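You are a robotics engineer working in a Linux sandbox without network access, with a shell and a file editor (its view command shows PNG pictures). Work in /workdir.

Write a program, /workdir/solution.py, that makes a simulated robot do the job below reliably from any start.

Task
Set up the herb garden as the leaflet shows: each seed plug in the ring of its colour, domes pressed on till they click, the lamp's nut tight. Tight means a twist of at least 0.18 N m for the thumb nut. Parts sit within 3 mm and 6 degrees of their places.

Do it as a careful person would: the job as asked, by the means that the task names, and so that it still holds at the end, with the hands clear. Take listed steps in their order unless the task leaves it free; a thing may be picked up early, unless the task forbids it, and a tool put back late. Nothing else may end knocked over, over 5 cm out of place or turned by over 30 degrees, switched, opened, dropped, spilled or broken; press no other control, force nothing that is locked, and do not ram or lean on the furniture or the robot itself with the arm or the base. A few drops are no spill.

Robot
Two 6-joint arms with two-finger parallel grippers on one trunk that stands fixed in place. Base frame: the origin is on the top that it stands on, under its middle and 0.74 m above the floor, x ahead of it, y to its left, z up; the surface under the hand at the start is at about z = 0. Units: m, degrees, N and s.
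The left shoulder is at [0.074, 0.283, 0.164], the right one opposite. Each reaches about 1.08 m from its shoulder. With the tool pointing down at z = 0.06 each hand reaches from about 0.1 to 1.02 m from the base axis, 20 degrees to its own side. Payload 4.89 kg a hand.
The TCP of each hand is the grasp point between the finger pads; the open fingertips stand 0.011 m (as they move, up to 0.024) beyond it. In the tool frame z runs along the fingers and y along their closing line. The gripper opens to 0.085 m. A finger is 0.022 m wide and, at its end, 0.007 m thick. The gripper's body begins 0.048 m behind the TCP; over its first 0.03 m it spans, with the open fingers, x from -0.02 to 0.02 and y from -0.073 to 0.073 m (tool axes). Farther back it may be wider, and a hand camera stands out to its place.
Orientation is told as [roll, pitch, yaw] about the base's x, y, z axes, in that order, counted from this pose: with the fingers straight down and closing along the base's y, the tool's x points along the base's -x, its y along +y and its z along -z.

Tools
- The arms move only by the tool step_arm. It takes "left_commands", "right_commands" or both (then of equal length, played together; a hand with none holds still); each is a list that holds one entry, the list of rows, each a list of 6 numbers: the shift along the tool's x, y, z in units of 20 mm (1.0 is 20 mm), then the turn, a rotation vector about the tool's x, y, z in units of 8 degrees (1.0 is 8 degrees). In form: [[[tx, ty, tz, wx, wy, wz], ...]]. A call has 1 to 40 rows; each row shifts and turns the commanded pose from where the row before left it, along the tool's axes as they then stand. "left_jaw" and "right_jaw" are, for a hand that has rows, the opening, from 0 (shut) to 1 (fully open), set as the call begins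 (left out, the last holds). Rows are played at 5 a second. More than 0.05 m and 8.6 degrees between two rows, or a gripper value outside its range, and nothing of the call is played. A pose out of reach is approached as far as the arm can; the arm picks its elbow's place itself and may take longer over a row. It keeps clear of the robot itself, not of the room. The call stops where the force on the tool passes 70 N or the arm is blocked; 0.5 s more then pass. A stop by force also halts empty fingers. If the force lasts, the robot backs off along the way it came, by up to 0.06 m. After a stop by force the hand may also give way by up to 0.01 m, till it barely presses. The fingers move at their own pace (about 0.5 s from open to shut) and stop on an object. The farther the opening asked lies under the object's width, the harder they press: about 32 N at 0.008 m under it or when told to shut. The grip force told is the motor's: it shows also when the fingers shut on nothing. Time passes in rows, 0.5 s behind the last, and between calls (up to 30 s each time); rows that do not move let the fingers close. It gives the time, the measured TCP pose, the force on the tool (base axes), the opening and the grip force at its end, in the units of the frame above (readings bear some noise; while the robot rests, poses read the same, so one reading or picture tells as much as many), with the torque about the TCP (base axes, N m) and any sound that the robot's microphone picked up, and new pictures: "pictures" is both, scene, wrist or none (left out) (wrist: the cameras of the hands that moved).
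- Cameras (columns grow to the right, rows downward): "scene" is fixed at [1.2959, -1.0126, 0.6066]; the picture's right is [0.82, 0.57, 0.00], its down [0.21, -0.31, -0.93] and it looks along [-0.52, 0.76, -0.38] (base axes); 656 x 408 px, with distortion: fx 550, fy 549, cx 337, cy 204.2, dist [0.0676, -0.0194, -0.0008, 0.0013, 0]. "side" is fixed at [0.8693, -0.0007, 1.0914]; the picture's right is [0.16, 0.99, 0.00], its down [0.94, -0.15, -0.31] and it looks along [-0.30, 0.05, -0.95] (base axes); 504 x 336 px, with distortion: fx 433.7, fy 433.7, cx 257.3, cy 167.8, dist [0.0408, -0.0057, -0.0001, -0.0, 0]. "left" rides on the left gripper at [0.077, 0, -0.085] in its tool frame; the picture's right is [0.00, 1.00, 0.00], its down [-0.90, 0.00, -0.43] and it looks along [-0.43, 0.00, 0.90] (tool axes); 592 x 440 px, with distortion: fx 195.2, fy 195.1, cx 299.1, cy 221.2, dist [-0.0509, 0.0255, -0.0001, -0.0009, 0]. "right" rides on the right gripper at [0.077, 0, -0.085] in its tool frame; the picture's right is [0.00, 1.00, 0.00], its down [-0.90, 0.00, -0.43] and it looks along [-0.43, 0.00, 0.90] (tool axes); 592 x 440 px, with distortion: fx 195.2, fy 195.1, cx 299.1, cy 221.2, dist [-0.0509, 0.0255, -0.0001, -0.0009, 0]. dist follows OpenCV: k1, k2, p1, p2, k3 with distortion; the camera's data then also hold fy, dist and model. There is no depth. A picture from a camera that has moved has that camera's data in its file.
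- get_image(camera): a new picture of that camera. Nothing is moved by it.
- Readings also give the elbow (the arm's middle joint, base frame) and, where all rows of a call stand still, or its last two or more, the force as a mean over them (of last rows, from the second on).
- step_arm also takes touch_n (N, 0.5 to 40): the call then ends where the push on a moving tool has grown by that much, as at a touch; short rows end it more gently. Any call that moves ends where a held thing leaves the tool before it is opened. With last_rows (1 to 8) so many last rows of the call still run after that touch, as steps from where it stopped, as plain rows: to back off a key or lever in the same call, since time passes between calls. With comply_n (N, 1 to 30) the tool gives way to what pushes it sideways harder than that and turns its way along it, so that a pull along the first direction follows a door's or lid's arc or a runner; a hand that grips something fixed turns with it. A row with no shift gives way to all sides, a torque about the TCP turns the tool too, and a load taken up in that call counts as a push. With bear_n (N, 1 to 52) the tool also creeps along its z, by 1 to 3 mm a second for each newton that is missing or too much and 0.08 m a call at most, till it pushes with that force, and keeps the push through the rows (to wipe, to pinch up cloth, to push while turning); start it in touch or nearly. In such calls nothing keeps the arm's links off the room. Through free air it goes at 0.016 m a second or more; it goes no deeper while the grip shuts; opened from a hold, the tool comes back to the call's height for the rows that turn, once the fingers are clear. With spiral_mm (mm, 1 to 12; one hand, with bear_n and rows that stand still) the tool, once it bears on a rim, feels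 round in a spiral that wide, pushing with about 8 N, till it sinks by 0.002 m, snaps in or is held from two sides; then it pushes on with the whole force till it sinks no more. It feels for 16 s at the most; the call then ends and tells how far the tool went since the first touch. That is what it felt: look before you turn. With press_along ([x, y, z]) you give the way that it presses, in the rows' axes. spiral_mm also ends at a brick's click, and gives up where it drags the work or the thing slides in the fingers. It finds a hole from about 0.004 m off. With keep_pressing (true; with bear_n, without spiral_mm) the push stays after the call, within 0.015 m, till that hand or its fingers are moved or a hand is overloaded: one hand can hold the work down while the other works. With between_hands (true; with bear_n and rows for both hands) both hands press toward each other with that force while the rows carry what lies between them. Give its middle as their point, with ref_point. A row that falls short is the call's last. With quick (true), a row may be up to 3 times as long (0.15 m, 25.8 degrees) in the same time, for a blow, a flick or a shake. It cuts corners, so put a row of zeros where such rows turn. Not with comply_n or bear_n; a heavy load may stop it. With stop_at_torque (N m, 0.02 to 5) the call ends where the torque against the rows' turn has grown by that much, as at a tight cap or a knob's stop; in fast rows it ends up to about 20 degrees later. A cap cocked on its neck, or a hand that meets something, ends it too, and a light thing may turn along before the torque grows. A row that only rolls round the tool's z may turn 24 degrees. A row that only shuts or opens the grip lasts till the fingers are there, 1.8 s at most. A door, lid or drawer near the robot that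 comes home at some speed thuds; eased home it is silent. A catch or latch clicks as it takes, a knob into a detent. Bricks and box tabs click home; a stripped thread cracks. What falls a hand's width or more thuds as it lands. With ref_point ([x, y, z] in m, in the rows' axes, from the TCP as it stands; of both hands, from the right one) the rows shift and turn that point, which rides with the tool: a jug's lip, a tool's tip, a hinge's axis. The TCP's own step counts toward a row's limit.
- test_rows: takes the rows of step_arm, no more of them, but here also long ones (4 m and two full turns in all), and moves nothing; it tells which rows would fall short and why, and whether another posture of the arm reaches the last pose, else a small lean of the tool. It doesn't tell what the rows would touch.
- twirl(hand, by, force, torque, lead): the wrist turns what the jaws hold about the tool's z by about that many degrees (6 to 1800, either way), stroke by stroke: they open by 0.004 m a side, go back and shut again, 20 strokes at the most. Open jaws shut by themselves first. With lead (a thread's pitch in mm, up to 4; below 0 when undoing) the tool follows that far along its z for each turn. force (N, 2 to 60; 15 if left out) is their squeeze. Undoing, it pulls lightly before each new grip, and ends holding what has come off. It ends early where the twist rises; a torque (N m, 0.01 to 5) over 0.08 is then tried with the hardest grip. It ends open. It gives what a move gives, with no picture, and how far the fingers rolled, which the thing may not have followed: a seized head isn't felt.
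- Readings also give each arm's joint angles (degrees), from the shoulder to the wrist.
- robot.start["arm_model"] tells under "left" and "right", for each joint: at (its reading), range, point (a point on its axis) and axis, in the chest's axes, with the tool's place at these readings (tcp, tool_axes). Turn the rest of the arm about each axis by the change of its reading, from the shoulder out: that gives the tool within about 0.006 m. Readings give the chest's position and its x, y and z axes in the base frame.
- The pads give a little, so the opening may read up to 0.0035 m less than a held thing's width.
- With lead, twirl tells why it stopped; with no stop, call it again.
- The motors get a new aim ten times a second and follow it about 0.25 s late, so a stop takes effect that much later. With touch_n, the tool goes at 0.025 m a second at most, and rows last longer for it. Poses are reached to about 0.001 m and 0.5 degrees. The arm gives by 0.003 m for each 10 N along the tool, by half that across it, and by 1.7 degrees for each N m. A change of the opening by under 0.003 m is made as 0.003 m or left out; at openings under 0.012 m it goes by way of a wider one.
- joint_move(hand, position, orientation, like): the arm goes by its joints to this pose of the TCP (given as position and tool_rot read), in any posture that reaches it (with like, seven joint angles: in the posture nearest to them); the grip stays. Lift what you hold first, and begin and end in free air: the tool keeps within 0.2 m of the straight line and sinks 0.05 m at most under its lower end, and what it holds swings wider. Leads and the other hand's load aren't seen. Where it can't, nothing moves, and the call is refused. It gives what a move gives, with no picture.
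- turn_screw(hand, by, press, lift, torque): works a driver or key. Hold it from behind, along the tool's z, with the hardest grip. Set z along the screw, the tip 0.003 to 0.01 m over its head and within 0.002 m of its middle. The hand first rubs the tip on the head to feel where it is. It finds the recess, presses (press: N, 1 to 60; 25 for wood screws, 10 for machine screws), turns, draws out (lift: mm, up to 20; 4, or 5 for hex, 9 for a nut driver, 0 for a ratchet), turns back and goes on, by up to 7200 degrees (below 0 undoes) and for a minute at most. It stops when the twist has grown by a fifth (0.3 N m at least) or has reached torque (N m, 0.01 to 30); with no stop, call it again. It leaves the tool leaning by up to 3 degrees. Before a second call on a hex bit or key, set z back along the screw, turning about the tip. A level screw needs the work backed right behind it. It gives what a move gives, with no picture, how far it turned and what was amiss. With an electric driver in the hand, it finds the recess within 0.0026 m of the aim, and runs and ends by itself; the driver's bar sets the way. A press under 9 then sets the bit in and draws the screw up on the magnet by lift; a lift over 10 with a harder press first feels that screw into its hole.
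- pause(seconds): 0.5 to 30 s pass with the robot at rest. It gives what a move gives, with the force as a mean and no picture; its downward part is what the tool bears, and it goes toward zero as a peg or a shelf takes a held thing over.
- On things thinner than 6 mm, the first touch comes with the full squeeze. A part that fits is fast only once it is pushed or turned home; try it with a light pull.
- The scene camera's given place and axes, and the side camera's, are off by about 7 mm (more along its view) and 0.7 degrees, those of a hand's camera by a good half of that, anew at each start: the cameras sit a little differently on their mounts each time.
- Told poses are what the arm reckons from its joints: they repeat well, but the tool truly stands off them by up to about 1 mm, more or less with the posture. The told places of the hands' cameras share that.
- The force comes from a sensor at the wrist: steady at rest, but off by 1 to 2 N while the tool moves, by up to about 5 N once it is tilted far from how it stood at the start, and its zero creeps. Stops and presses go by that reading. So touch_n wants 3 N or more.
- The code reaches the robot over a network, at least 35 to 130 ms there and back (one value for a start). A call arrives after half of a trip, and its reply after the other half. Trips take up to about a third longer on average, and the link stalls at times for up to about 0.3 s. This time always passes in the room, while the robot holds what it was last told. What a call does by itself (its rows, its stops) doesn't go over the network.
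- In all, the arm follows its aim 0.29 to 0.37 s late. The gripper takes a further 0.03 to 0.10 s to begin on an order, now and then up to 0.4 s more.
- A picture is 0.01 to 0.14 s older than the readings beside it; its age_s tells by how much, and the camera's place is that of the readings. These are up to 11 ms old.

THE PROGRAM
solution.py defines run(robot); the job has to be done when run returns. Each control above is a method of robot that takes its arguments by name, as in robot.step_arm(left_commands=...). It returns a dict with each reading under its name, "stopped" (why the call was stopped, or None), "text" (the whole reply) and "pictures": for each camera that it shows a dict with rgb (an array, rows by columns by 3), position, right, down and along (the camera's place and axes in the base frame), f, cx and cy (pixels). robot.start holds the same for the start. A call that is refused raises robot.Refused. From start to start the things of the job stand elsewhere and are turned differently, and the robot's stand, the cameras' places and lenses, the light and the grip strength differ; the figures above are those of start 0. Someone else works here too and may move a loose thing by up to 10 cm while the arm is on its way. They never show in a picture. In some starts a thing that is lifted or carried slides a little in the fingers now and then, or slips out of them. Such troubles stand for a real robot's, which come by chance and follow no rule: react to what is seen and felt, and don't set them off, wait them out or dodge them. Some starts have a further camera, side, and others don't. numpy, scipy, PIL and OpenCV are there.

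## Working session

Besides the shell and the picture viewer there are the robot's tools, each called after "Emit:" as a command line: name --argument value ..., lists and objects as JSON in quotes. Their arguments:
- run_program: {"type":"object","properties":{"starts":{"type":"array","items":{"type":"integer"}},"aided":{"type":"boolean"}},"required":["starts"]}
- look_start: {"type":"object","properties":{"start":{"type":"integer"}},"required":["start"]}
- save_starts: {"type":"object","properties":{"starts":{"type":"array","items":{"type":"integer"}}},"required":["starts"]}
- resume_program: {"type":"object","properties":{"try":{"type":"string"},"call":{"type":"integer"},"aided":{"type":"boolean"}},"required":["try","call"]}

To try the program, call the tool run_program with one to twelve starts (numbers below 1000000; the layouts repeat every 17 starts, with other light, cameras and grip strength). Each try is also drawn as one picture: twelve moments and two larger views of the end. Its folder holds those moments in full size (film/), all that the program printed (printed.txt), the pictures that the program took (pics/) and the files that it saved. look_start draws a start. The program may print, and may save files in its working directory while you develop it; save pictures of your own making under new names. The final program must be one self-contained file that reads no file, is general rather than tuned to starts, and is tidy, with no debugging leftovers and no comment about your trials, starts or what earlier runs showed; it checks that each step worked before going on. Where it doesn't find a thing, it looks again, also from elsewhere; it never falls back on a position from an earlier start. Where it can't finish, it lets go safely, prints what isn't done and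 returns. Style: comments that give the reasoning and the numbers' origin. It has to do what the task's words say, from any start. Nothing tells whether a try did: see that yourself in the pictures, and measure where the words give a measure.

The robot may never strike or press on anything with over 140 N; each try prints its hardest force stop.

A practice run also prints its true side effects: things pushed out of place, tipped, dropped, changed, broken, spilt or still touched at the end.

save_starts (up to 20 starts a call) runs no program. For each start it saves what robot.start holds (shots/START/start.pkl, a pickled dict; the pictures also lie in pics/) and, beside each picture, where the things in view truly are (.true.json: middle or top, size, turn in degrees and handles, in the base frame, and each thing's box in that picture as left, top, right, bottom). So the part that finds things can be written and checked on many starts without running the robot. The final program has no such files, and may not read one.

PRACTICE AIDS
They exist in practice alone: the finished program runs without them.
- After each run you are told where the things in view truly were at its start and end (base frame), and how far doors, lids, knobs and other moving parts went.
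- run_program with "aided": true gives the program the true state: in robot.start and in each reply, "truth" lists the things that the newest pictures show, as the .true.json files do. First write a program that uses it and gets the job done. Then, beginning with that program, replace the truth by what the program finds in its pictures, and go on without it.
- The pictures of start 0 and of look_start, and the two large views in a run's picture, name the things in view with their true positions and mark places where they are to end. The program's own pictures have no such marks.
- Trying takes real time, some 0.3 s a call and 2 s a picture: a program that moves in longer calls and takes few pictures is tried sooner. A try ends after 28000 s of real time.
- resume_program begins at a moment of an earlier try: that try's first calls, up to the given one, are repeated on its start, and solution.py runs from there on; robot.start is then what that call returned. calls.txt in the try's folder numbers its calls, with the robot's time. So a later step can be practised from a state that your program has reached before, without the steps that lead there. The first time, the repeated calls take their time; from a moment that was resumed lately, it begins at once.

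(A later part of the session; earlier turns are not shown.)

```bash
cd /workdir && ls -la . src dev runs && cat src/1_shapes.py
```

```text
.:
total 40
drwxr-xr-x  9 agent agent 4096 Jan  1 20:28 .
drwxr-xr-x 22 root  root  4096 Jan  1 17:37 ..
drwxr-xr-x  2 agent agent 4096 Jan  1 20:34 dev
drwxr-xr-x  2 agent agent 4096 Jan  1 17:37 pics
drwxr-xr-x  9 agent agent 4096 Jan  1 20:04 runs
drwxr-xr-x 19 agent agent 4096 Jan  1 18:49 shots
-rw-r--r--  1 agent agent 3129 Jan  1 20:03 solution.py
drwxr-xr-x  2 agent agent 4096 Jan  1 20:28 src
drwxr-xr-x  3 agent agent 4096 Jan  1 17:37 start0
drwxr-xr-x  2 agent agent 4096 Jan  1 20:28 tmp

dev:
total 120
drwxr-xr-x 2 agent agent 4096 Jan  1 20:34 .
drwxr-xr-x 9 agent agent 4096 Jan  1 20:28 ..
-rw-r--r-- 1 agent agent 2125 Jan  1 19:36 base.py
-rw-r--r-- 1 agent agent 1133 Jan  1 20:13 c1.py
-rw-r--r-- 1 agent agent 1328 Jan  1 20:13 c2.py
-rw-r--r-- 1 agent agent 1487 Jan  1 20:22 c3.py
-rw-r--r-- 1 agent agent 1596 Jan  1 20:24 col1.py
-rw-r--r-- 1 agent agent 1224 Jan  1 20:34 col2.py
-rw-r--r-- 1 agent agent 1553 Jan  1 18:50 e1.py
-rw-r--r-- 1 agent agent 3476 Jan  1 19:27 e2.py
-rw-r--r-- 1 agent agent  272 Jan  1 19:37 e3.py
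-rw-r--r-- 1 agent agent 1452 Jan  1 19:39 e4.py
-rw-r--r-- 1 agent agent 1664 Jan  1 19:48 e5.py
-rw-r--r-- 1 agent agent  642 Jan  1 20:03 e6.py
-rw-r--r-- 1 agent agent  362 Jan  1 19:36 e_common.py
-rw-r--r-- 1 agent agent  926 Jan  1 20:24 g1.py
-rw-r--r-- 1 agent agent 1731 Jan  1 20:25 g2.py
-rw-r--r-- 1 agent agent 2134 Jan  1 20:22 k1.py
-rw-r--r-- 1 agent agent 1425 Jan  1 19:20 m1.py
-rw-r--r-- 1 agent agent 2632 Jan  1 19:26 m2.py
-rw-r--r-- 1 agent agent 1590 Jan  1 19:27 m3.py
-rw-r--r-- 1 agent agent 1304 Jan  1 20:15 m4.py
-rw-r--r-- 1 agent agent 1170 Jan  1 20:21 m5.py
-rw-r--r-- 1 agent agent 5222 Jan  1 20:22 meas.py
-rw-r--r-- 1 agent agent  817 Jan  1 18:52 mont.py
-rw-r--r-- 1 agent agent 2660 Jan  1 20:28 t0.py
-rw-r--r-- 1 agent agent  768 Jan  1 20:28 t1.py
-rw-r--r-- 1 agent agent 1474 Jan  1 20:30 t2.py
-rw-r--r-- 1 agent agent 2104 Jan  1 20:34 t3.py

runs:
total 36
drwxr-xr-x 9 agent agent 4096 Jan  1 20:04 .
drwxr-xr-x 9 agent agent 4096 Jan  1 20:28 ..
drwxr-xr-x 4 agent agent 4096 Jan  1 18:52 002_start0
drwxr-xr-x 4 agent agent 4096 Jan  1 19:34 003_start0
drwxr-xr-x 4 agent agent 4096 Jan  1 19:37 004_start0
drwxr-xr-x 4 agent agent 4096 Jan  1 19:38 005_start0
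drwxr-xr-x 4 agent agent 4096 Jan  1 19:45 006_start0
drwxr-xr-x 4 agent agent 4096 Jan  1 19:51 007_start0
drwxr-xr-x 4 agent agent 4096 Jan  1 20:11 008_start0

src:
total 40
drwxr-xr-x 2 agent agent  4096 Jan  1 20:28 .
drwxr-xr-x 9 agent agent  4096 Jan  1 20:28 ..
-rw-r--r-- 1 agent agent 10963 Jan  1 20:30 1_shapes.py
-rw-r--r-- 1 agent agent 19073 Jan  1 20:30 2_vision.py
"""Set up the herb garden as its leaflet shows.

The leaflet's order is: deck on the tank, baskets in the rings, plugs in the
baskets, domes on the baskets, post in its socket, lamp on the post, thumb nut.

Every part is a small model made of convex pieces. The hand cameras find a part
by its colour and measure it by fitting the model's outline to the edges in the
picture. The fits of the kit leave about half a millimetre, much less than the
cameras are off on their mounts, so each camera is first calibrated on the tank.

Lengths are in metres and angles in degrees, but for the kit's own measures,
which are in millimetres. A pose is a 4 x 4 matrix in the robot's base frame.
"""

import itertools
from dataclasses import dataclass, field, replace

import cv2
import numpy as np
from scipy.spatial import ConvexHull
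from scipy.spatial.transform import Rotation

MM = 0.001
X, Y, Z = np.eye(3)


# ---------------------------------------------------------------- geometry

def unit(vectors):
    return vectors / (np.linalg.norm(vectors, axis=-1, keepdims=True) + 1e-12)


def frame(place=(0, 0, 0), axes=np.eye(3)):
    pose = np.eye(4)
    pose[:3, :3], pose[:3, 3] = axes, place
    return pose


def turn(axis, degrees):
    return frame(axes=Rotation.from_rotvec(axis * degrees, degrees=True).as_matrix())


def shifted(pose, shift):
    return frame(shift) @ pose


def carry(pose, points):
    """Points given in a frame, as they lie in the frame that the pose is told in."""
    return points @ pose[:3, :3].T + pose[:3, 3]


def relative(base, pose):
    return np.linalg.solve(base, pose)


def twist(amounts, pivot, axes=np.eye(3)):
    """The motion by three shifts along the axes and three turns (rad) about them at the pivot."""
    spin = Rotation.from_rotvec(axes @ amounts[3:]).as_matrix()
    return frame(pivot + axes @ amounts[:3] - spin @ pivot, spin)


def angle(a, b):
    return np.degrees(np.arccos(np.clip(unit(a) @ unit(b), -1, 1)))


def heading(pose):
    return np.degrees(np.arctan2(pose[1, 0], pose[0, 0]))


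# ------------------------------------------------------------------ models

def lathe(*profile, x=0.0, y=0.0):
    """Corners of a round body, from (radius, height) pairs in millimetres."""
    around = np.linspace(0, 2 * np.pi, 32, endpoint=False)
    # A polygon of 32 sides lies 0.3 % inside its circle on average.
    ring = 1.003 * np.c_[np.cos(around), np.sin(around), 0 * around]
    return MM * np.vstack([r * ring + (x, y, z) for r, z in profile])


def block(xs, ys, zs, corner=0.0):
    """Corners of a box given in millimetres, its upright edges rounded by `corner`."""
    rim = [(x - np.sign(np.cos(a)) * corner + corner * np.cos(a),
            y - np.sign(np.sin(a)) * corner + corner * np.sin(a))
           for a in np.radians(np.arange(9, 360, 18))
           for x, y in [(xs[int(np.cos(a) > 0)], ys[int(np.sin(a) > 0)])]]
    return MM * np.unique([(x, y, z) for x, y in rim for z in zs], axis=0)


class Solid:
    """A convex body. Its outline shows where `colour` ends (None: any edge may be it)."""

    facing = None
    side = 1

    def __init__(self, points, colour=None, drawn=True):
        self.points, self.colour, self.drawn = points, colour, drawn
        self.planes = np.unique(ConvexHull(points).equations.round(6), axis=0)
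        self.middle = (points.min(0) + points.max(0)) / 2
        self.radius = np.linalg.norm(points - self.middle, axis=1).max()


class Face:
    """A flat convex patch on a part. With side -1 it is a hole in `colour`."""

    planes = None
    drawn = True

    def __init__(self, points, colour=None, facing=Z, side=1):
        self.points, self.colour, self.facing, self.side = points, colour, facing, side


def white_box(xs, ys, zs):
    """White plastic shows its colour only on the face that is up, so each face stands alone."""
    points = block(xs, ys, zs)
    faces = [Face(points[np.isclose(points @ way, (points @ way).max())], "white", way)
             for way in (X, Y, Z, -X, -Y, -Z)]
    return [Solid(points, "white", drawn=False), *faces]


@dataclass(eq=False)
class Kind:
    """What a part looks like, how it can lie and how it is handled (millimetres, degrees)."""

    name: str
    colour: str
    pieces: list
    rests: tuple = ((X, 0),)        # the turns from upright in which it can lie
    spins: tuple = (0,)             # turns about its z that leave it the same
    grip: tuple = (0, 0, 0)         # the middle of the band that the pads take
    closings: tuple = ()            # (way, width) in which the pads may close on it
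    reach: float = 0.0              # how far the fingertips go beyond the grip
    leans: tuple = (0,)             # of the tool against its z; above 0 the camera is uppermost
    entry: float = 0.0              # height over its seat at which it can first touch
    play: float = 0.0               # it is home if it stops no higher than this over its seat
    points: np.ndarray = field(init=False)

    def __post_init__(self):
        self.points = np.vstack([p.points for p in self.pieces if p.planes is not None])
        self.middle = (self.points.min(0) + self.points.max(0)) / 2
        self.radius = np.linalg.norm(self.points - self.middle, axis=1).max()
        self.round = self.spins is ANY_SPIN


ANY_SPIN = tuple(range(0, 360, 15))
RING_PITCH, RING_Y = 80, 6
RINGS = {"green": -RING_PITCH, "purple": 0, "orange": RING_PITCH}
SOCKET_Y = 66.3


def all_round(width):
    return tuple((turn(Z, spin)[:3, 0], width) for spin in ANY_SPIN)


# All measures are the kit's own. A part's origin is at its foot; x runs along
# the row of rings, and y points to the back, where the post's socket is.
TANK = Kind("tank", "tank", [
    # Its foot is lost in its own shadow, so only the rims are drawn.
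    Solid(block((-130, 130), (-55, 55), (0, 75), 12), "tank", drawn=False),
    Solid(block((-15, 15), (55, 77.5), (0, 74)), "tank", drawn=False),
    Face(block((-130, 130), (-55, 55), (75,), 12), "tank"),
    Face(block((-126.5, 126.5), (-51.5, 51.5), (75,), 8.5)),
    Face(block((-15, 15), (55, 77.5), (74,)), "tank"),
    Face(block((-11.8, 11.8), (SOCKET_Y - 7.8, SOCKET_Y + 7.8), (74,))),
])

# The pads can take the deck only by its middle ring: the plate is wider than the jaws open.
DECK = Kind("deck", "white", [
    Solid(block((-125, 125), (-50, 50), (0, 7), 8), drawn=False),
    Solid(block((-130, 130), (-55, 55), (7, 11), 12), "white", drawn=False),
    Face(block((-130, 130), (-55, 55), (11,), 12), "white"),
    *[piece for colour, x in RINGS.items() for piece in (
        Solid(lathe((27.2, 11), (27.2, 21), x=x, y=RING_Y), colour),
        Face(lathe((21.5, 21), x=x, y=RING_Y), colour, side=-1))],
], grip=(0, RING_Y, 17), closings=all_round(54.4), reach=5.2, leans=(0, 12, 22), entry=7, play=2.5)

# Its fingertips meet the ring 5 mm before its flange does; the cone guides it the rest of the way.
BASKET = Kind("basket", "dark", [
    Solid(lathe((15, 0), (20.5, 45)), "dark"),
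    Solid(lathe((26, 45), (26, 54)), "dark"),
    Solid(lathe((20.5, 54), (20.5, 59)), "dark"),
], rests=((X, 0), (X, 77), (X, 180)), spins=ANY_SPIN, grip=(0, 0, 49.5), closings=all_round(52),
    reach=9.5, leans=(0, 15, 28, 40, -35), entry=45, play=8)

PLUGS = {colour: Kind(f"{colour} plug", colour, [
    Solid(lathe((11.5, 0), (13, 11))),
    Solid(lathe((13.5, 11), (17.6, 46), (17.6, 70)), colour),
    Face(lathe((9, 70)), colour, side=-1),
], rests=((X, 0), (X, 83), (X, 180)), spins=ANY_SPIN, grip=(0, 0, 63), closings=all_round(35.2),
    reach=7, leans=(0, 15, 28, -40), entry=55, play=4) for colour in RINGS}

DOME = Kind("dome", "clear", [
    Solid(lathe((24, 0), (24, 29), (17, 33.5), (8, 35.6)), "clear"),
], rests=((X, 0), (X, 90), (X, 180)), spins=ANY_SPIN, grip=(0, 0, 20), closings=all_round(48),
    reach=8.5, leans=(0, 15, 28, 40, -45), entry=20, play=3)

# It lies flat and has to stand. Taken aslant, the tool leans 60 degrees to pick
# it and 30 to set it, and the post's upper end passes between palm and camera.
POST = Kind("post", "white", [
    *white_box((-11, 11), (-7, 7), (0, 205)),
    Solid(lathe((3, 205), (3, 227))),
], rests=((X, 90), (Y, 90)), spins=(0, 180), grip=(0, 0, 141),
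    closings=((X, 22), (-X, 22), (Y, 14), (-Y, 14)), reach=13, leans=(-30, -42), entry=50, play=4)

# Its origin is under the hole for the post's stud.
LAMP = Kind("lamp", "white", [
    *white_box((-110, 110), (-77.6, -43.2), (12, 28)),
    *white_box((-15.4, 15.4), (-43.2, 15.3), (16, 25)),
    Solid(block((-15.4, 15.4), (-11.4, 11.4), (0, 16)), drawn=False),
    Face(lathe((3.7, 25)), "white", side=-1),
], grip=(0, -28.6, 20.5), closings=((X, 30.8), (-X, 30.8)), reach=11, leans=(0, 15),
    entry=38, play=3)

# Started on the stud it stands 6 mm over its seat, which is six turns of the thread.
NUT = Kind("nut", "dark", [
    Solid(lathe((8, 0), (8, 4)), drawn=False),
    Solid(lathe((14.4, 4), (14.4, 16)), "dark"),
], rests=((X, 0), (X, 90)), spins=ANY_SPIN, grip=(0, 0, 10), closings=all_round(28.8),
    reach=6, leans=(0, -45), entry=14, play=9)

# An A3 sheet on a stand, leaning back by 27 degrees; its origin is under its lower edge.
SHEET = MM * np.array([(-210, 0, 2), (210, 0, 2), (210, 135, 265), (-210, 135, 265)])
LEAFLET = Kind("leaflet", "paper", [
    Solid(np.vstack([SHEET, SHEET + (0, 0.004, -0.002)]), "paper", drawn=False),
    Face(SHEET, "paper", unit(np.array([0, -2.0, 1.0]))),
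])


@dataclass(eq=False)
class Thing:
    kind: Kind
    pose: np.ndarray

    @property
    def middle(self):
        return carry(self.pose, self.kind.middle)

    @property
    def points(self):
        return carry(self.pose, self.kind.points)

    @property
    def tilt(self):
        return angle(self.pose[:3, 2], Z)

    def solids(self):
        return [(p, self.pose) for p in self.kind.pieces if p.planes is not None]


def fingertip(opening):
    """How far the tips stand beyond the TCP: they swing on 57.5 mm links, from 11 mm when open."""
    return np.sqrt(0.0575 ** 2 - (opening / 2 - 0.0055) ** 2) - 0.033


def gripper(opening):
    """The hand at this opening, in the tool's frame: pads, knuckles, palm, body and camera."""
    gap, tip = opening / MM / 2, fingertip(opening) / MM
    pieces = [Solid(block((-22, 22), (-38, 38), (-100, -54))),
              Solid(lathe((40, -100), (40, -200))),
              Solid(block((-56, -25), (-22, 22), (-120, -84))),
              Solid(block((64, 106), (-16, 16), (-120, -80)))]
    pad = [(11, gap, tip), (11, gap + 7, tip), (11, gap, tip - 38), (11, gap + 11, tip - 38)]
    knuckle = [(19.5, gap + 2, tip - 44), (19.5, gap + 14, tip - 38), (19.5, gap + 31, tip - 52),
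               (19.5, 62, -94), (19.5, 5, -88)]
    for outline, side in itertools.product((pad, knuckle), (1, -1)):
        pieces.append(Solid(MM * np.array([(s * x, side * y, z) for x, y, z in outline
                                           for s in (1, -1)])))
    return Kind("hand", None, pieces)
```

```bash
cd /workdir && cat src/2_vision.py
```

```text
# ------------------------------------------------------------------ vision

def ramp(values, start, end):
    return np.clip((values - start) / (end - start), 0, 1)


def colour_maps(rgb):
    """How much each pixel looks like each of the kit's colours, from 0 to 1.

    The table's wood fills much of every picture, so it serves as the white
    balance and the light meter. After that white plastic is neutral, and hue is
    told by u = log(green / red) and v = log(blue / green): wood (-0.16, -0.27),
    tank (0.25, -0.2), green (0.4, -0.75), purple (-0.3, 0.45), dome on wood (0.03, -0.13).
    """
    pixels = cv2.GaussianBlur(rgb.astype(np.float32), (0, 0), 0.7) + 4
    r, g, b = pixels[::3, ::3].reshape(-1, 3).T
    wood = (abs(np.log(g / r) + 0.17) < 0.12) & (abs(np.log(b / g) + 0.28) < 0.11) & (g > 70)
    usual = np.array([1.17, 1.0, 0.76])
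    level = np.median(np.c_[r, g, b][wood], axis=0) if wood.mean() > 0.02 else 170 * usual
    r, g, b = cv2.split(pixels * (usual / level).astype(np.float32))
    u, v = np.log(g / r), np.log(b / g)
    green = ramp(u - v, 0.5, 0.85) * ramp(u, 0.0, 0.15)
    tank = ramp(u, 0.04, 0.15) * (1 - ramp(u - v, 0.7, 1.0))
    top, low = np.maximum(np.maximum(r, g), b), np.minimum(np.minimum(r, g), b)
    plain = ramp(u - v, 0.35, 0.2) * ramp(v - u, 0.3, 0.15) * ramp(g, 0.5, 0.8)
    return {
        "green": green,
        "tank": tank,
        "purple": ramp(v - u, 0.1, 0.45),
        "orange": ramp(r - b + 0.35 * (1 - g).clip(0), 0.55, 0.72) * ramp(u, -0.15, -0.25),
        "white": ramp(v, -0.17, -0.06) * plain,
        "paper": ramp(v, -0.24, -0.16) * ramp(u, -0.14, -0.08) * plain,
        # Shadow on wood keeps the wood's hue; black plastic is neutral.
        "dark": ramp(top + 1.5 * (top - low), 0.95, 0.7) * (1 - tank * ramp(g, 0.15, 0.3))
        * np.maximum(ramp(v, -0.32, -0.2), ramp(g, 0.22, 0.15)),
        "clear": ramp(u, -0.12, -0.02) * ramp(u, 0.25, 0.15) * ramp(g, 0.4, 0.7),
    }


def sample(image, pixels):
    pixels = pixels.astype(np.float32)
    return cv2.remap(image, pixels[..., 0], pixels[..., 1], cv2.INTER_LINEAR)


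class Camera:
    """Holds how a hand camera truly sits against where it is told to be."""

    def __init__(self):
        self.mount = np.eye(4)


class View:
    """One picture of a hand camera, with the hand as it stood in it."""

    def __init__(self, picture, camera, tool, opening):
        axes = Rotation.from_matrix(np.c_[picture["right"], picture["down"], picture["along"]])
        self.told = frame(picture["position"], axes.as_matrix())
        self.picture, self.camera, self.f = picture, camera, picture["f"]
        self.hand = Thing(gripper(opening), tool)
        self.size = np.array(picture["rgb"].shape[1::-1])
        self.lab = cv2.cvtColor(picture["rgb"].astype(np.float32) / 255, cv2.COLOR_RGB2Lab)
        self.maps = colour_maps(picture["rgb"])

    @property
    def pose(self):
        return self.told @ self.camera.mount

    @property
    def eye(self):
        return self.pose[:3, 3]

    def project(self, points):
        """Pixels of these points by OpenCV's lens model; far off for points out of sight."""
        picture, local = self.picture, (points - self.eye) @ self.pose[:3, :3]
        x, y = (local[..., i] / np.maximum(local[..., 2], 1e-4) for i in (0, 1))
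        k1, k2, p1, p2, k3 = picture.get("dist", np.zeros(5))
        r2 = np.minimum(x * x + y * y, 4.5)     # the model holds only as far as the corners
        radial = 1 + r2 * (k1 + r2 * (k2 + r2 * k3))
        tilt = 2 * (p1 * y + p2 * x).clip(-0.05, 0.05)
        return np.stack([self.f * (x * (radial + tilt) + p2 * r2) + picture["cx"],
                         picture.get("fy", self.f) * (y * (radial + tilt) + p1 * r2) + picture["cy"]],
                        axis=-1).clip(-1e4, 1e4)

    def shows(self, points, border=5):
        pixels = self.project(points)
        return ((pixels > border) & (pixels < self.size - border)).all(-1)

    def first_hit(self, points, solids, margin=0.0):
        """Along the rays through these points: the distance to the nearest solid and its colour."""
        eye = self.eye
        rays = unit(points - eye)
        nearest, colours = np.full(len(rays), np.inf), np.full(len(rays), None)
        for solid, pose in solids:
            middle = carry(pose, solid.middle) - eye
            near = np.flatnonzero(middle @ middle - (rays @ middle).clip(0) ** 2
                                  < (solid.radius + 2 * margin) ** 2)
            normals = solid.planes[:, :3] @ pose[:3, :3].T
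            outside = normals @ (eye - pose[:3, 3]) + solid.planes[:, 3] - margin
            if not len(near) or outside.max() < 0:      # the camera's own housing hides nothing
                continue
            slope = rays[near] @ normals.T
            cross = -outside / np.where(abs(slope) < 1e-9, 1e-9, slope)
            enter = np.where(slope < -1e-9, cross, 0).max(1)
            leave = np.where(slope < -1e-9, np.inf, cross).min(1)
            hit = (enter < leave) & (enter < nearest[near])
            nearest[near[hit]], colours[near[hit]] = enter[hit], solid.colour
        return nearest, colours


def silhouette(points, eye, step):
    """Points `step` radians apart round a convex body's outline, and the way out at each."""
    along = unit(points.mean(0) - eye)
    across = unit(np.cross(along, np.eye(3)[np.argmin(abs(along))]))
    depth = (points - eye) @ along
    if depth.min() < 0.005:
        return np.empty((0, 3)), np.empty((0, 3))
    flat = (points - eye) @ np.c_[across, np.cross(along, across)] / depth[:, None]
    order = cv2.convexHull(flat.astype(np.float32) * 1000, returnPoints=False).ravel()
    corners = points[np.r_[order, order[0]]]
    way = np.r_[0, np.cumsum(np.linalg.norm(np.diff(unit(corners - eye), axis=0), axis=1))]
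    count = max(12, int(way[-1] / step))
    at = np.interp((np.arange(count) + 0.5) * way[-1] / count, way, np.arange(len(way)))
    side = np.minimum(at.astype(int), len(order) - 1)
    edges = corners[side + 1] - corners[side]
    outline = corners[side] + (at - side)[:, None] * edges
    out = unit(np.cross(edges, outline - eye))
    return outline, out * np.sign(((outline - points.mean(0)) * out).sum(1))[:, None]


def contours(things, view, step):
    """For each piece that shows: it, its outline, the way out of its colour, and that colour."""
    eye = view.eye
    for thing in things:
        for piece in thing.kind.pieces:
            if not piece.drawn:
                continue
            points, colour = carry(thing.pose, piece.points), piece.colour
            if piece.facing is not None:
                facing = thing.pose[:3, :3] @ piece.facing
                if facing @ unit(eye - points.mean(0)) < 0.12:
                    continue
                if colour == "white" and facing[2] < 0.6:   # a side takes the table's tint
                    colour = None
            outline, out = silhouette(points, eye, step)
            if len(outline):
                yield (piece, thing.pose), outline, out * piece.side, colour


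def clear_contours(things, view, others):
    """The parts of the outlines that nothing hides and that stand against another colour."""
    solids = [s for thing in (*things, *others) if thing.kind is not DOME for s in thing.solids()]
    hand = view.hand.solids()
    for (piece, pose), points, out, colour in contours(things, view, 2.5 / view.f):
        distance = np.linalg.norm(points - view.eye, axis=1)
        aside = out * (2 * distance / view.f)[:, None]
        rest = [(s, at) for s, at in solids if not (s is piece and at is pose)]
        inner, _ = view.first_hit(points - aside, rest)
        outer, behind = view.first_hit(points + aside, rest)
        fingers, _ = view.first_hit(points, hand, margin=1.5 * MM)
        # Rays two pixels aside meet the part's own faces a little nearer than the edge is.
        keep = np.minimum(inner, outer) > 0.975 * distance
        keep &= (fingers > distance) & view.shows(points)
        if colour is not None and piece.side > 0:
            keep &= behind != colour
        if keep.any():
            yield points[keep], out[keep], colour


def find_edges(view, points, out, colour, reach):
    """How many pixels farther out the edge lies at each point, and whether there is one."""
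    size = (np.linalg.norm(points - view.eye, axis=1) / view.f)[:, None]
    start = view.project(points)
    across = view.project(points + size * out) - start
    along = view.project(points + size * np.cross(out, unit(points - view.eye))) - start
    steps = np.arange(-reach - 2, reach + 2.01, 1 / 3)
    lines = start[:, None] + steps[:, None] * across[:, None]
    profile = sum(sample(view.lab, lines + k * along[:, None]) for k in (-1, 0, 1)) / 3
    # Colour steps are taken over 4/3 pixel, the colour on either side 2 pixels off.
    change = np.linalg.norm(profile[:, 8:-4] - profile[:, 4:-8], axis=2)
    steps = steps[6:-6]
    fitting = np.ones_like(change)
    if colour is not None:
        like = sample(view.maps[colour], lines)
        fitting = (like[:, :-12] - 0.75 * like[:, 12:]).clip(0)
    peaks = np.zeros(change.shape, bool)
    peaks[:, 1:-1] = (change[:, 1:-1] >= change[:, :-2]) & (change[:, 1:-1] > change[:, 2:])
    worth = peaks * np.sqrt(change) * fitting * np.exp(-0.5 * (steps / reach) ** 2)
    best = worth.argmax(1)[:, None]
    peak = np.take_along_axis(change, best, 1)
    weight = (change - 0.6 * peak).clip(0) * (abs(steps - steps[best]) < 1.4)
    # Grain makes steps of up to about 3 units of Lab.
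    found = (worth.max(1) > 0) & (peak[:, 0] > 3) & (np.take_along_axis(fitting, best, 1)[:, 0] > 0.15)
    return (weight * steps).sum(1) / (weight.sum(1) + 1e-9), found


def motion_rows(points, pull, pivot, axes):
    """Pixels that each edge point moves for each of the six amounts of twist()."""
    return np.c_[pull @ axes, np.cross(points - pivot, pull) @ axes]


def observe(things, view, others, reach):
    """Edge points, their pixels per metre outward, offsets, and which were found or have colour."""
    rows = [(np.empty((0, 3)), np.empty((0, 3)), np.empty(0), np.empty(0, bool), np.empty(0, bool))]
    for points, out, colour in clear_contours(things, view, others):
        pull = out * (view.f / np.linalg.norm(points - view.eye, axis=1))[:, None]
        rows.append((points, pull, *find_edges(view, points, out, colour, reach),
                     np.full(len(points), colour is not None)))
    return [np.concatenate(column) for column in zip(*rows)]


def agreement(things, view, others):
    """The share of the outline that the picture bears out to a pixel; 0 if little of it shows."""
    _, _, offsets, found, coloured = observe(things, view, others, 2)
    counted = coloured if coloured.sum() > 0.3 * len(coloured) else np.ones_like(coloured)
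    return (found & (abs(offsets) < 1))[counted].sum() / max(counted.sum(), 15)


def spread(shift, lift, tilt, spin):
    """How far a pose may be off: sideways and up in millimetres, tilt and spin in degrees."""
    return np.r_[MM * np.array([shift, shift, lift]), np.radians([tilt, tilt, spin])] + 1e-7


def fit(things, views, others, doubt, axes=np.eye(3), reaches=(6, 4, 2, 2), camera=None):
    """Move the things as one body till their outlines lie on the edges in all the views.

    `doubt` is how far off their pose may be along and about the axes. With
    `camera`, its mount is solved as well; mounts are off by some 5 mm and 0.5
    degrees. Returns the agreement in the view where it is worst.
    """
    pivot = things[0].middle
    if camera is not None:
        doubt = np.r_[doubt, spread(6, 6, 0.6, 0.6)]
    total = np.zeros(len(doubt))
    for reach in reaches:
        rows, offsets = [], []
        for view in views:
            points, pull, offset, found, _ = observe(things, view, others, reach)
            row = motion_rows(points, pull, pivot, axes)
            if camera is not None:
                row = np.c_[row, -motion_rows(points, pull, view.eye, view.pose[:3, :3])]
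            rows.append(row[found] * doubt)
            offsets.append(offset[found])
        rows, offsets, step = np.vstack(rows), np.concatenate(offsets), np.zeros(len(doubt))
        # Neighbouring points err alike, so each counts as good to a pixel only.
        for scale in (reach, reach / 2, reach / 4, reach / 5):
            weighted = rows.T / (1 + ((offsets - rows @ step) / scale) ** 2)
            step = np.linalg.solve(weighted @ rows + np.eye(len(doubt)), weighted @ offsets - total)
        total += step
        motion = twist((step * doubt)[:6], pivot, axes)
        pivot = carry(motion, pivot)
        for thing in things:
            thing.pose = motion @ thing.pose
        if camera is not None:
            camera.mount = camera.mount @ twist((step * doubt)[6:], np.zeros(3))
    return min(agreement(things, view, others) for view in views)


class Plan:
    """A picture laid flat on a level plane, where a thing that slides keeps its looks."""

    CELL = 2.5 * MM
    HALF = 0.55

    def __init__(self, view, height, others):
        self.view, self.height, self.others, self.maps = view, height, others, {}
        self.corner = view.eye[:2] - self.HALF
        steps = np.arange(0, 2 * self.HALF, self.CELL)
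        x, y = np.meshgrid(self.corner[0] + steps, self.corner[1] + steps)
        self.points = np.dstack([x, y, np.full_like(x, height)])
        self.pixels = view.project(self.points)

    def map(self, colour):
        """That colour's map, less the hand and the known things that have the same colour."""
        if colour not in self.maps:
            alike = ("white", "paper", "clear") if colour in ("white", "clear") else (colour,)
            solids = self.view.hand.solids() + [s for thing in self.others for s in thing.solids()
                                                if s[0].colour in alike]
            coarse = self.points[1::3, 1::3]
            depth, _ = self.view.first_hit(coarse.reshape(-1, 3), solids, margin=4 * MM)
            free = np.isinf(depth).reshape(coarse.shape[:2]).astype(np.float32)
            self.maps[colour] = (sample(self.view.maps[colour], self.pixels)
                                 * cv2.resize(free, self.points.shape[:2]))
        return self.maps[colour]

    def cells(self, points):
        """The cells in which these points show, and how much the plane magnifies them."""
        eye = self.view.eye
        scale = (eye[2] - self.height) / np.maximum(eye[2] - points[:, 2:], 0.02)
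        return (eye[:2] + (points[:, :2] - eye[:2]) * scale - self.corner) / self.CELL, scale

    def blobs(self, kind, count):
        """Places where there is a patch of this kind's colour and about its size."""
        patch, size = self.map(kind.colour), kind.radius / self.CELL
        shrunk = cv2.resize(patch, None, fx=0.5, fy=0.5, interpolation=cv2.INTER_AREA)
        standing_out = (cv2.GaussianBlur(shrunk, (0, 0), size / 5)
                        - 0.8 * cv2.GaussianBlur(shrunk, (0, 0), size / 2))
        places = self.points[::2, ::2]
        standing_out *= within_reach(places)
        for _ in range(count):
            row, column = np.unravel_index(standing_out.argmax(), standing_out.shape)
            if standing_out[row, column] < 0.06:
                return
            yield places[row, column, :2]
            cv2.circle(standing_out, (int(column), int(row)), int(size / 2) + 1, 0, -1)

    def match(self, guesses, radius):
        """Slide each guess (a list of things) by up to `radius` to where its colours stand out most.

        Returns (contrast, shift) for each.
        """
        band = np.clip(guesses[0][0].kind.radius / 14, 3.5 * MM, 9 * MM)
        steps = np.arange(-radius, radius + 1e-6, max(0.8 * band, radius / 14))
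        shifts = np.array([(x, y) for x in steps for y in steps if np.hypot(x, y) < 1.1 * radius])
        soft, results = {}, []
        for things in guesses:
            total, count = np.zeros(len(shifts)), 8
            step = 1.5 * band / np.linalg.norm(things[0].middle - self.view.eye)
            for _, points, out, colour in contours(things, self.view, step):
                if colour is None:
                    continue
                if colour not in soft:
                    soft[colour] = cv2.GaussianBlur(self.map(colour), (0, 0), 0.6 * band / self.CELL)
                for sign in (1, -1):
                    cells, scale = self.cells(points - sign * band * out)
                    total += sign * sample(soft[colour],
                                           cells + shifts[:, None] * scale / self.CELL).sum(1)
                count += len(points)
            results.append((total.max() / count, np.r_[shifts[total.argmax()], 0]))
        return results


def within_reach(places):
    """The part of the table before the robot that the hands can work on from above."""
    return (places[..., 0] > 0.12) & (places[..., 0] < 0.85) & (abs(places[..., 1]) < 0.8)


def ways_to_lie(kind, place, floor):
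    """The kind at this place in each of its rests, in steps of turn that move its ends by 2 cm."""
    step = np.clip(np.degrees(0.02 / kind.radius), 8, 30)
    for axis, tilt in kind.rests:
        spins = [0] if kind.round and tilt % 180 == 0 else np.arange(0, 360, step)
        for spin in spins:
            thing = Thing(kind, turn(Z, spin) @ turn(axis, tilt))
            thing.pose[:3, 3] = *(place - thing.middle[:2]), floor - thing.points[:, 2].min()
            yield thing


def search(kind, view, others, floor, least=0.6):
    """All things of this kind that the view shows lying at about that height, the surest first."""
    plan = Plan(view, floor + kind.middle[2] / (1 + (kind.middle[2] > 0.05) * 9), others)
    found = []
    for place in plan.blobs(kind, 3 if kind.radius > 0.1 else 8):
        guesses = list(ways_to_lie(kind, place, floor))
        matches = plan.match([[thing] for thing in guesses], max(0.7 * kind.radius, 0.02))
        ranked = sorted(zip(matches, guesses), key=lambda pair: -pair[0][0])
        tried = []
        for (contrast, shift), thing in ranked:
            if contrast < max(0.2, 0.7 * ranked[0][0][0]) or len(tried) == 4:
                break
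            # The next step of turn leads to the same fit; other ways round deserve their own.
            axes = (2,) if kind.round else (0, 2)
            if any(all(angle(thing.pose[:3, i], pose[:3, i]) < 40 for i in axes) for pose in tried):
                continue
            tried.append(thing.pose)
            thing.pose = shifted(thing.pose, shift)
            sure = fit([thing], [view], others, spread(20, 3, 1.5, 15), reaches=(8, 6, 4, 2, 2))
            found.append((sure + 0.3 * contrast, sure, thing))
    best = []
    for _, sure, thing in sorted(found, key=lambda entry: -entry[0]):
        apart = all(np.linalg.norm(thing.middle - t.middle) > 0.9 * kind.radius for _, t in best)
        if sure >= least and apart and within_reach(thing.middle):
            best.append((sure, thing))
    return best
```

```bash
cd /workdir && cat dev/t0.py dev/t2.py dev/t3.py dev/k1.py
```

```text
import sys, json, time, pickle, numpy as np, cv2, glob, types
src=''.join(open(f).read() for f in sorted(glob.glob('/workdir/src/[0-9]_*.py')))
S=types.ModuleType('S'); sys.modules['S']=S; open('/workdir/tmp/S.py','w').write(src); exec(compile(src,'/workdir/tmp/S.py','exec'),S.__dict__)
from S import *
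from meas import sheet
def loadpic(path):
    j=json.load(open(path+'.json')); j['rgb']=cv2.imread(path+'.png')[:,:,::-1].copy()
    for k in('position','right','down','along'): j[k]=np.array(j[k])
    return j
_st=pickle.load(open('/workdir/shots/0/start.pkl','rb'))
def _told(p): return frame(p['position'],Rotation.from_matrix(np.c_[p['right'],p['down'],p['along']]).as_matrix())
_M={h:relative(frame(_st[h+'_position'],np.diag([-1.,1,-1])),_told(_st['pictures'][h])) for h in('left','right')}
def cam(m):
    c=Camera(); c.mount=twist(np.r_[np.array(m[:3])*1e-3,np.radians(m[3:])],np.zeros(3)); return c
CAM0={'left':cam([4.4,2.1,-3.5,.05,0,-.24]),'right':cam([3.3,2.1,-7.7,-.09,-.6,-.24])}
def view0(path,w=0.085,camera=None):
    p=loadpic('/workdir/runs/'+path); h='left' if 'left' in path else 'right'
    v=View(p,camera or CAM0[h],_told(p)@np.linalg.inv(_M[h]),w); v.name=path; return v
def overlay(v,things,others=(),scale=2,crop=True,hand=False,text=''):
    P,pull,off,found,col=observe(things,v,others,2); u=v.project(P) if len(P) else np.empty((0,2)); H,W=v.lab.shape[:2]
    x0,y0,x1,y1=0,0,W,H
    if crop and len(u): x0,y0=np.maximum(u.min(0)-14,0).astype(int); x1,y1=np.minimum(u.max(0)+14,[W,H]).astype(int)
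    im=cv2.resize(v.picture['rgb'][y0:y1,x0:x1],None,fx=scale,fy=scale,interpolation=cv2.INTER_CUBIC)
    if hand:
        gx,gy=np.meshgrid(np.arange(x0,x1,4.),np.arange(y0,y1,4.)); pj=v.picture
        K=np.array([[pj['f'],0,pj['cx']],[0,pj['fy'],pj['cy']],[0,0,1]]); x=cv2.undistortPoints(np.c_[gx.ravel(),gy.ravel()].reshape(-1,1,2),K,np.array(pj['dist'],float)).reshape(-1,2)
        d,_=v.first_hit(carry(v.pose,np.c_[x,np.ones(len(x))]),v.hand.solids(),1.5e-3)
        for a,b in zip(gx.ravel()[np.isfinite(d)],gy.ravel()[np.isfinite(d)]): im[int((b-y0)*scale),int((a-x0)*scale)]=(0,255,255)
    for a,o,f,c in zip(u,off,found,col):
        k=((0,0,255) if c else (0,200,255)) if f and abs(o)<1 else (255,0,0)
        cv2.circle(im,(int(round((a[0]-x0+.5)*scale-.5)),int(round((a[1]-y0+.5)*scale-.5))),1,k,-1)
    if text: cv2.putText(im,text,(2,11),0,.4,(255,255,0))
    return im
def desc(t): return '%s (%.1f %.1f %.1f) yaw %.1f tilt %.1f'%(t.kind.name,*(t.pose[:3,3]*1000),heading(t.pose),t.tilt)
def mdesc(c): return np.round(np.r_[c.mount[:3,3]*1000,Rotation.from_matrix(c.mount[:3,:3]).as_rotvec(degrees=True)],2)
from t0 import *
names={'herb tank':TANK,'planting deck':DECK,'lamp post':POST,'grow lamp':LAMP,'net basket':BASKET,'basil seed plug':PLUGS['green'],'chive seed plug':PLUGS['purple'],'catnip seed plug':PLUGS['orange'],'clear dome':DOME,'thumb nut':NUT}
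order=[TANK,DECK,LAMP,POST,BASKET,*PLUGS.values(),NUT,DOME]
ims=[]
for s in map(int,sys.argv[1].split(',')):
    st=pickle.load(open(f'../shots/{s}/start.pkl','rb'))
    for h in('right','left'):
        v=View(st['pictures'][h],Camera(),frame(st[h+'_position'],np.diag([-1.,1,-1])),.085)
        tr=json.load(open(f'../shots/{s}/pics/000_{h}.true.json'))['things']; known=[]; line=[]; T0=time.time()
        for k in order:
            t0=time.time(); res=search(k,v,known,0 if k is TANK else .005,least=.4)
            for sure,t in res:
                c=[x for x in tr if names.get(x['name']) is k]; e=min([np.linalg.norm(np.array(x['centre'][:2])-t.middle[:2]) for x in c]+[9])
                line.append('%s%s:%.2f%s'%(k.name[:4],'' if e<.015 else '?FALSE',sure,'' if abs(t.tilt-(90 if k is POST else 0))<20 else '(t%d)'%t.tilt)+('[y%d]'%heading(t.pose) if k in(TANK,DECK,LAMP) else '')+('[%d]'%np.degrees(np.arctan2(t.pose[1,2],t.pose[0,2])) if k is POST else ''))
                if sure>.55: known.append(t)
        print(s,h,'%.1fs'%(time.time()-T0),' '.join(line),[x['yaw'] for x in tr if x['name']=='herb tank'])
        ims.append(overlay(v,known,scale=1.5,crop=False)[:420])
sheet(ims,'../tmp/a.png',1800)
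from t0 import *
R=['002_start0/pics/%s_right'%k for k in ('002','004','008','010','014','016','020','022','026')]
L=['002_start0/pics/%s_left'%k for k in ('032','034','037','040','042','046','050','052')]
vr=[view0(f) for f in R]; vl=[view0(f) for f in L]
def T(k,x,y,z=.005,yaw=0,rot=np.eye(4)): return Thing(k,frame((x,y,z))@turn(Z,yaw)@rot)
W=dict(tank=T(TANK,.5157,-.0858,0,6.75),deck=T(DECK,.4395,-.315,yaw=90),lamp=T(LAMP,.434,.3055,yaw=88.85),post=T(POST,.5637,.1895,.022,178.85,turn(X,90)),nut=T(NUT,.638,.401),
 pg=T(PLUGS['green'],.636,.336),pp=T(PLUGS['purple'],.634,.201),po=T(PLUGS['orange'],.635,.268),**{f'b{k}':T(BASKET,.5365,-.315+.0897*k) for k in(-1,0,1)},**{f'd{k}':T(DOME,.6128,-.315+.0897*k) for k in(-1,0,1)})
ims=[]
for n in sys.argv[1].split(','):
    t=W[n]; oth=[o for o in W.values() if o is not t]; vs=[v for v in (vr if t.pose[1,3]<0 else vl) if agreement([t],v,oth)>.15]
    fit([t],vs,oth,spread(3,float(sys.argv[2]),.01,2),reaches=(4,2,2,2)); print(desc(t),[round(agreement([t],v,oth),2) for v in vs])
    for i,pc in enumerate(t.kind.pieces):
        if not pc.drawn: continue
        keep={p:p.drawn for p in t.kind.pieces}
        for p in keep: p.drawn=p is pc
        o=[observe([t],v,oth,2) for v in vs]
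        for p in keep: p.drawn=keep[p]
        P,pull,off,f,_=[np.concatenate(c) for c in zip(*o)]
        if f.sum()<5: continue
        loc=carry(np.linalg.inv(t.pose),P[f])*1000; mm=off[f]/np.linalg.norm(pull[f],axis=1)*1000; nl=unit(pull[f])@t.pose[:3,:3]
        if t.kind.round:
            zb=np.round(loc[:,2]/4)*4; print('   piece',i,'found %.2f'%f.mean(),' '.join('z%d:%+.2f(%d)'%(z,np.median(mm[zb==z]),(zb==z).sum()) for z in np.unique(zb) if (zb==z).sum()>4))
        else:
            k=np.argmax(abs(nl),1)*2+(nl[np.arange(len(nl)),np.argmax(abs(nl),1)]<0); print('   piece',i,'found %.2f'%f.mean(),' '.join('%s:%+.2f(%d)'%(['+x','-x','+y','-y','+z','-z'][z],np.median(mm[k==z]),(k==z).sum()) for z in np.unique(k) if (k==z).sum()>4))
    ims+=[overlay(v,[t],oth,scale=4 if t.kind.round else 1.5) for v in vs[:5]]
sheet(ims,'../tmp/a.png',1900)
import pickle, numpy as np, json
from scipy.spatial.transform import Rotation as Rot
from base import ori
class K:
    def __init__(s,st,h):
        m=st['arm_model'][h]; k=[0,1,3,4,5,6]; c=np.array(st['chest position'])
        s.at=np.radians(m['at'])[k]; s.pt=np.array(m['point'])[k]+c; s.ax=np.array(m['axis'])[k]; s.tcp=np.array(m['tcp'])+c; s.R=np.array(m['tool_axes']).T
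    def fk(s,q):
        R=np.eye(3); t=np.zeros(3); P=[];A=[]
        for p,a,d in zip(s.pt,s.ax,q-s.at):
            P.append(R@p+t);A.append(R@a); Q=Rot.from_rotvec(a*d).as_matrix(); t=t+R@(p-Q@p); R=R@Q
        return R@s.tcp+t,R@s.R,np.array(P),np.array(A)
    def ik(s,p,R):
        q=s.at.copy()
        for i in range(60):
            p0,R0,P,A=s.fk(q); e=np.r_[p-p0,Rot.from_matrix(R@R0.T).as_rotvec()]
            if np.abs(e).max()<1e-4: break
            J=np.vstack([np.cross(A,p0-P).T,A.T]); d=np.linalg.solve(J.T@J+1e-4*np.eye(6),J.T@e); q+=d/max(1,np.abs(d).max()/.4)
        return q
def segd(a,b,c,d):
    t=np.linspace(0,1,60)[:,None]; return np.linalg.norm((a+t*(b-a))[:,None]-(c+t*(d-c))[None],axis=2).min()
leaf=np.load('../tmp/leaf2.npy')
def top(x,y,a,off):
    R=Rot.from_euler('z',a,degrees=True).as_matrix(); return np.array([[-.21,off,.265],[.21,off,.265]])@R.T+[x,y,0]
def clr(k,p,R,e):
    q=k.ik(np.array(p),R); _,_,P,A=k.fk(q); el=P[2]+A[1]*((P[1]-P[2])@A[1])
    return segd(P[1],el,*e)
st=pickle.load(open('../shots/0/start.pkl','rb')); k=K(st,'right')
e=top(.25508,-.10149,99.35,.061); print(e)
for p in ([.62,-.55,.035],[.62,-.55,.06],[.62,-.55,.013],[.613,-.405,.035],[.536,-.405,.066]): print(p,clr(k,p,ori(0),e))
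for i in range(17):
    st=pickle.load(open(f'../shots/{i}/start.pkl','rb')); t=json.load(open(f'../shots/{i}/pics/000_side.true.json'))['things']
    e=top(*leaf[i],.061); out={}
    for x in t:
        h='right' if x['centre'][1]<-.1 else 'left'
        if 'tray' in x['name']: continue
        k=K(st,h); out[x['name'][-6:]]=min(out.get(x['name'][-6:],9),round(clr(k,[*x['centre'][:2],x['foot_top_z'][1]+(.04 if 'tank' in x['name'] else 0)],ori(0),e),3))
    print(i,np.round(e[:,:2],2).tolist(),out)
```

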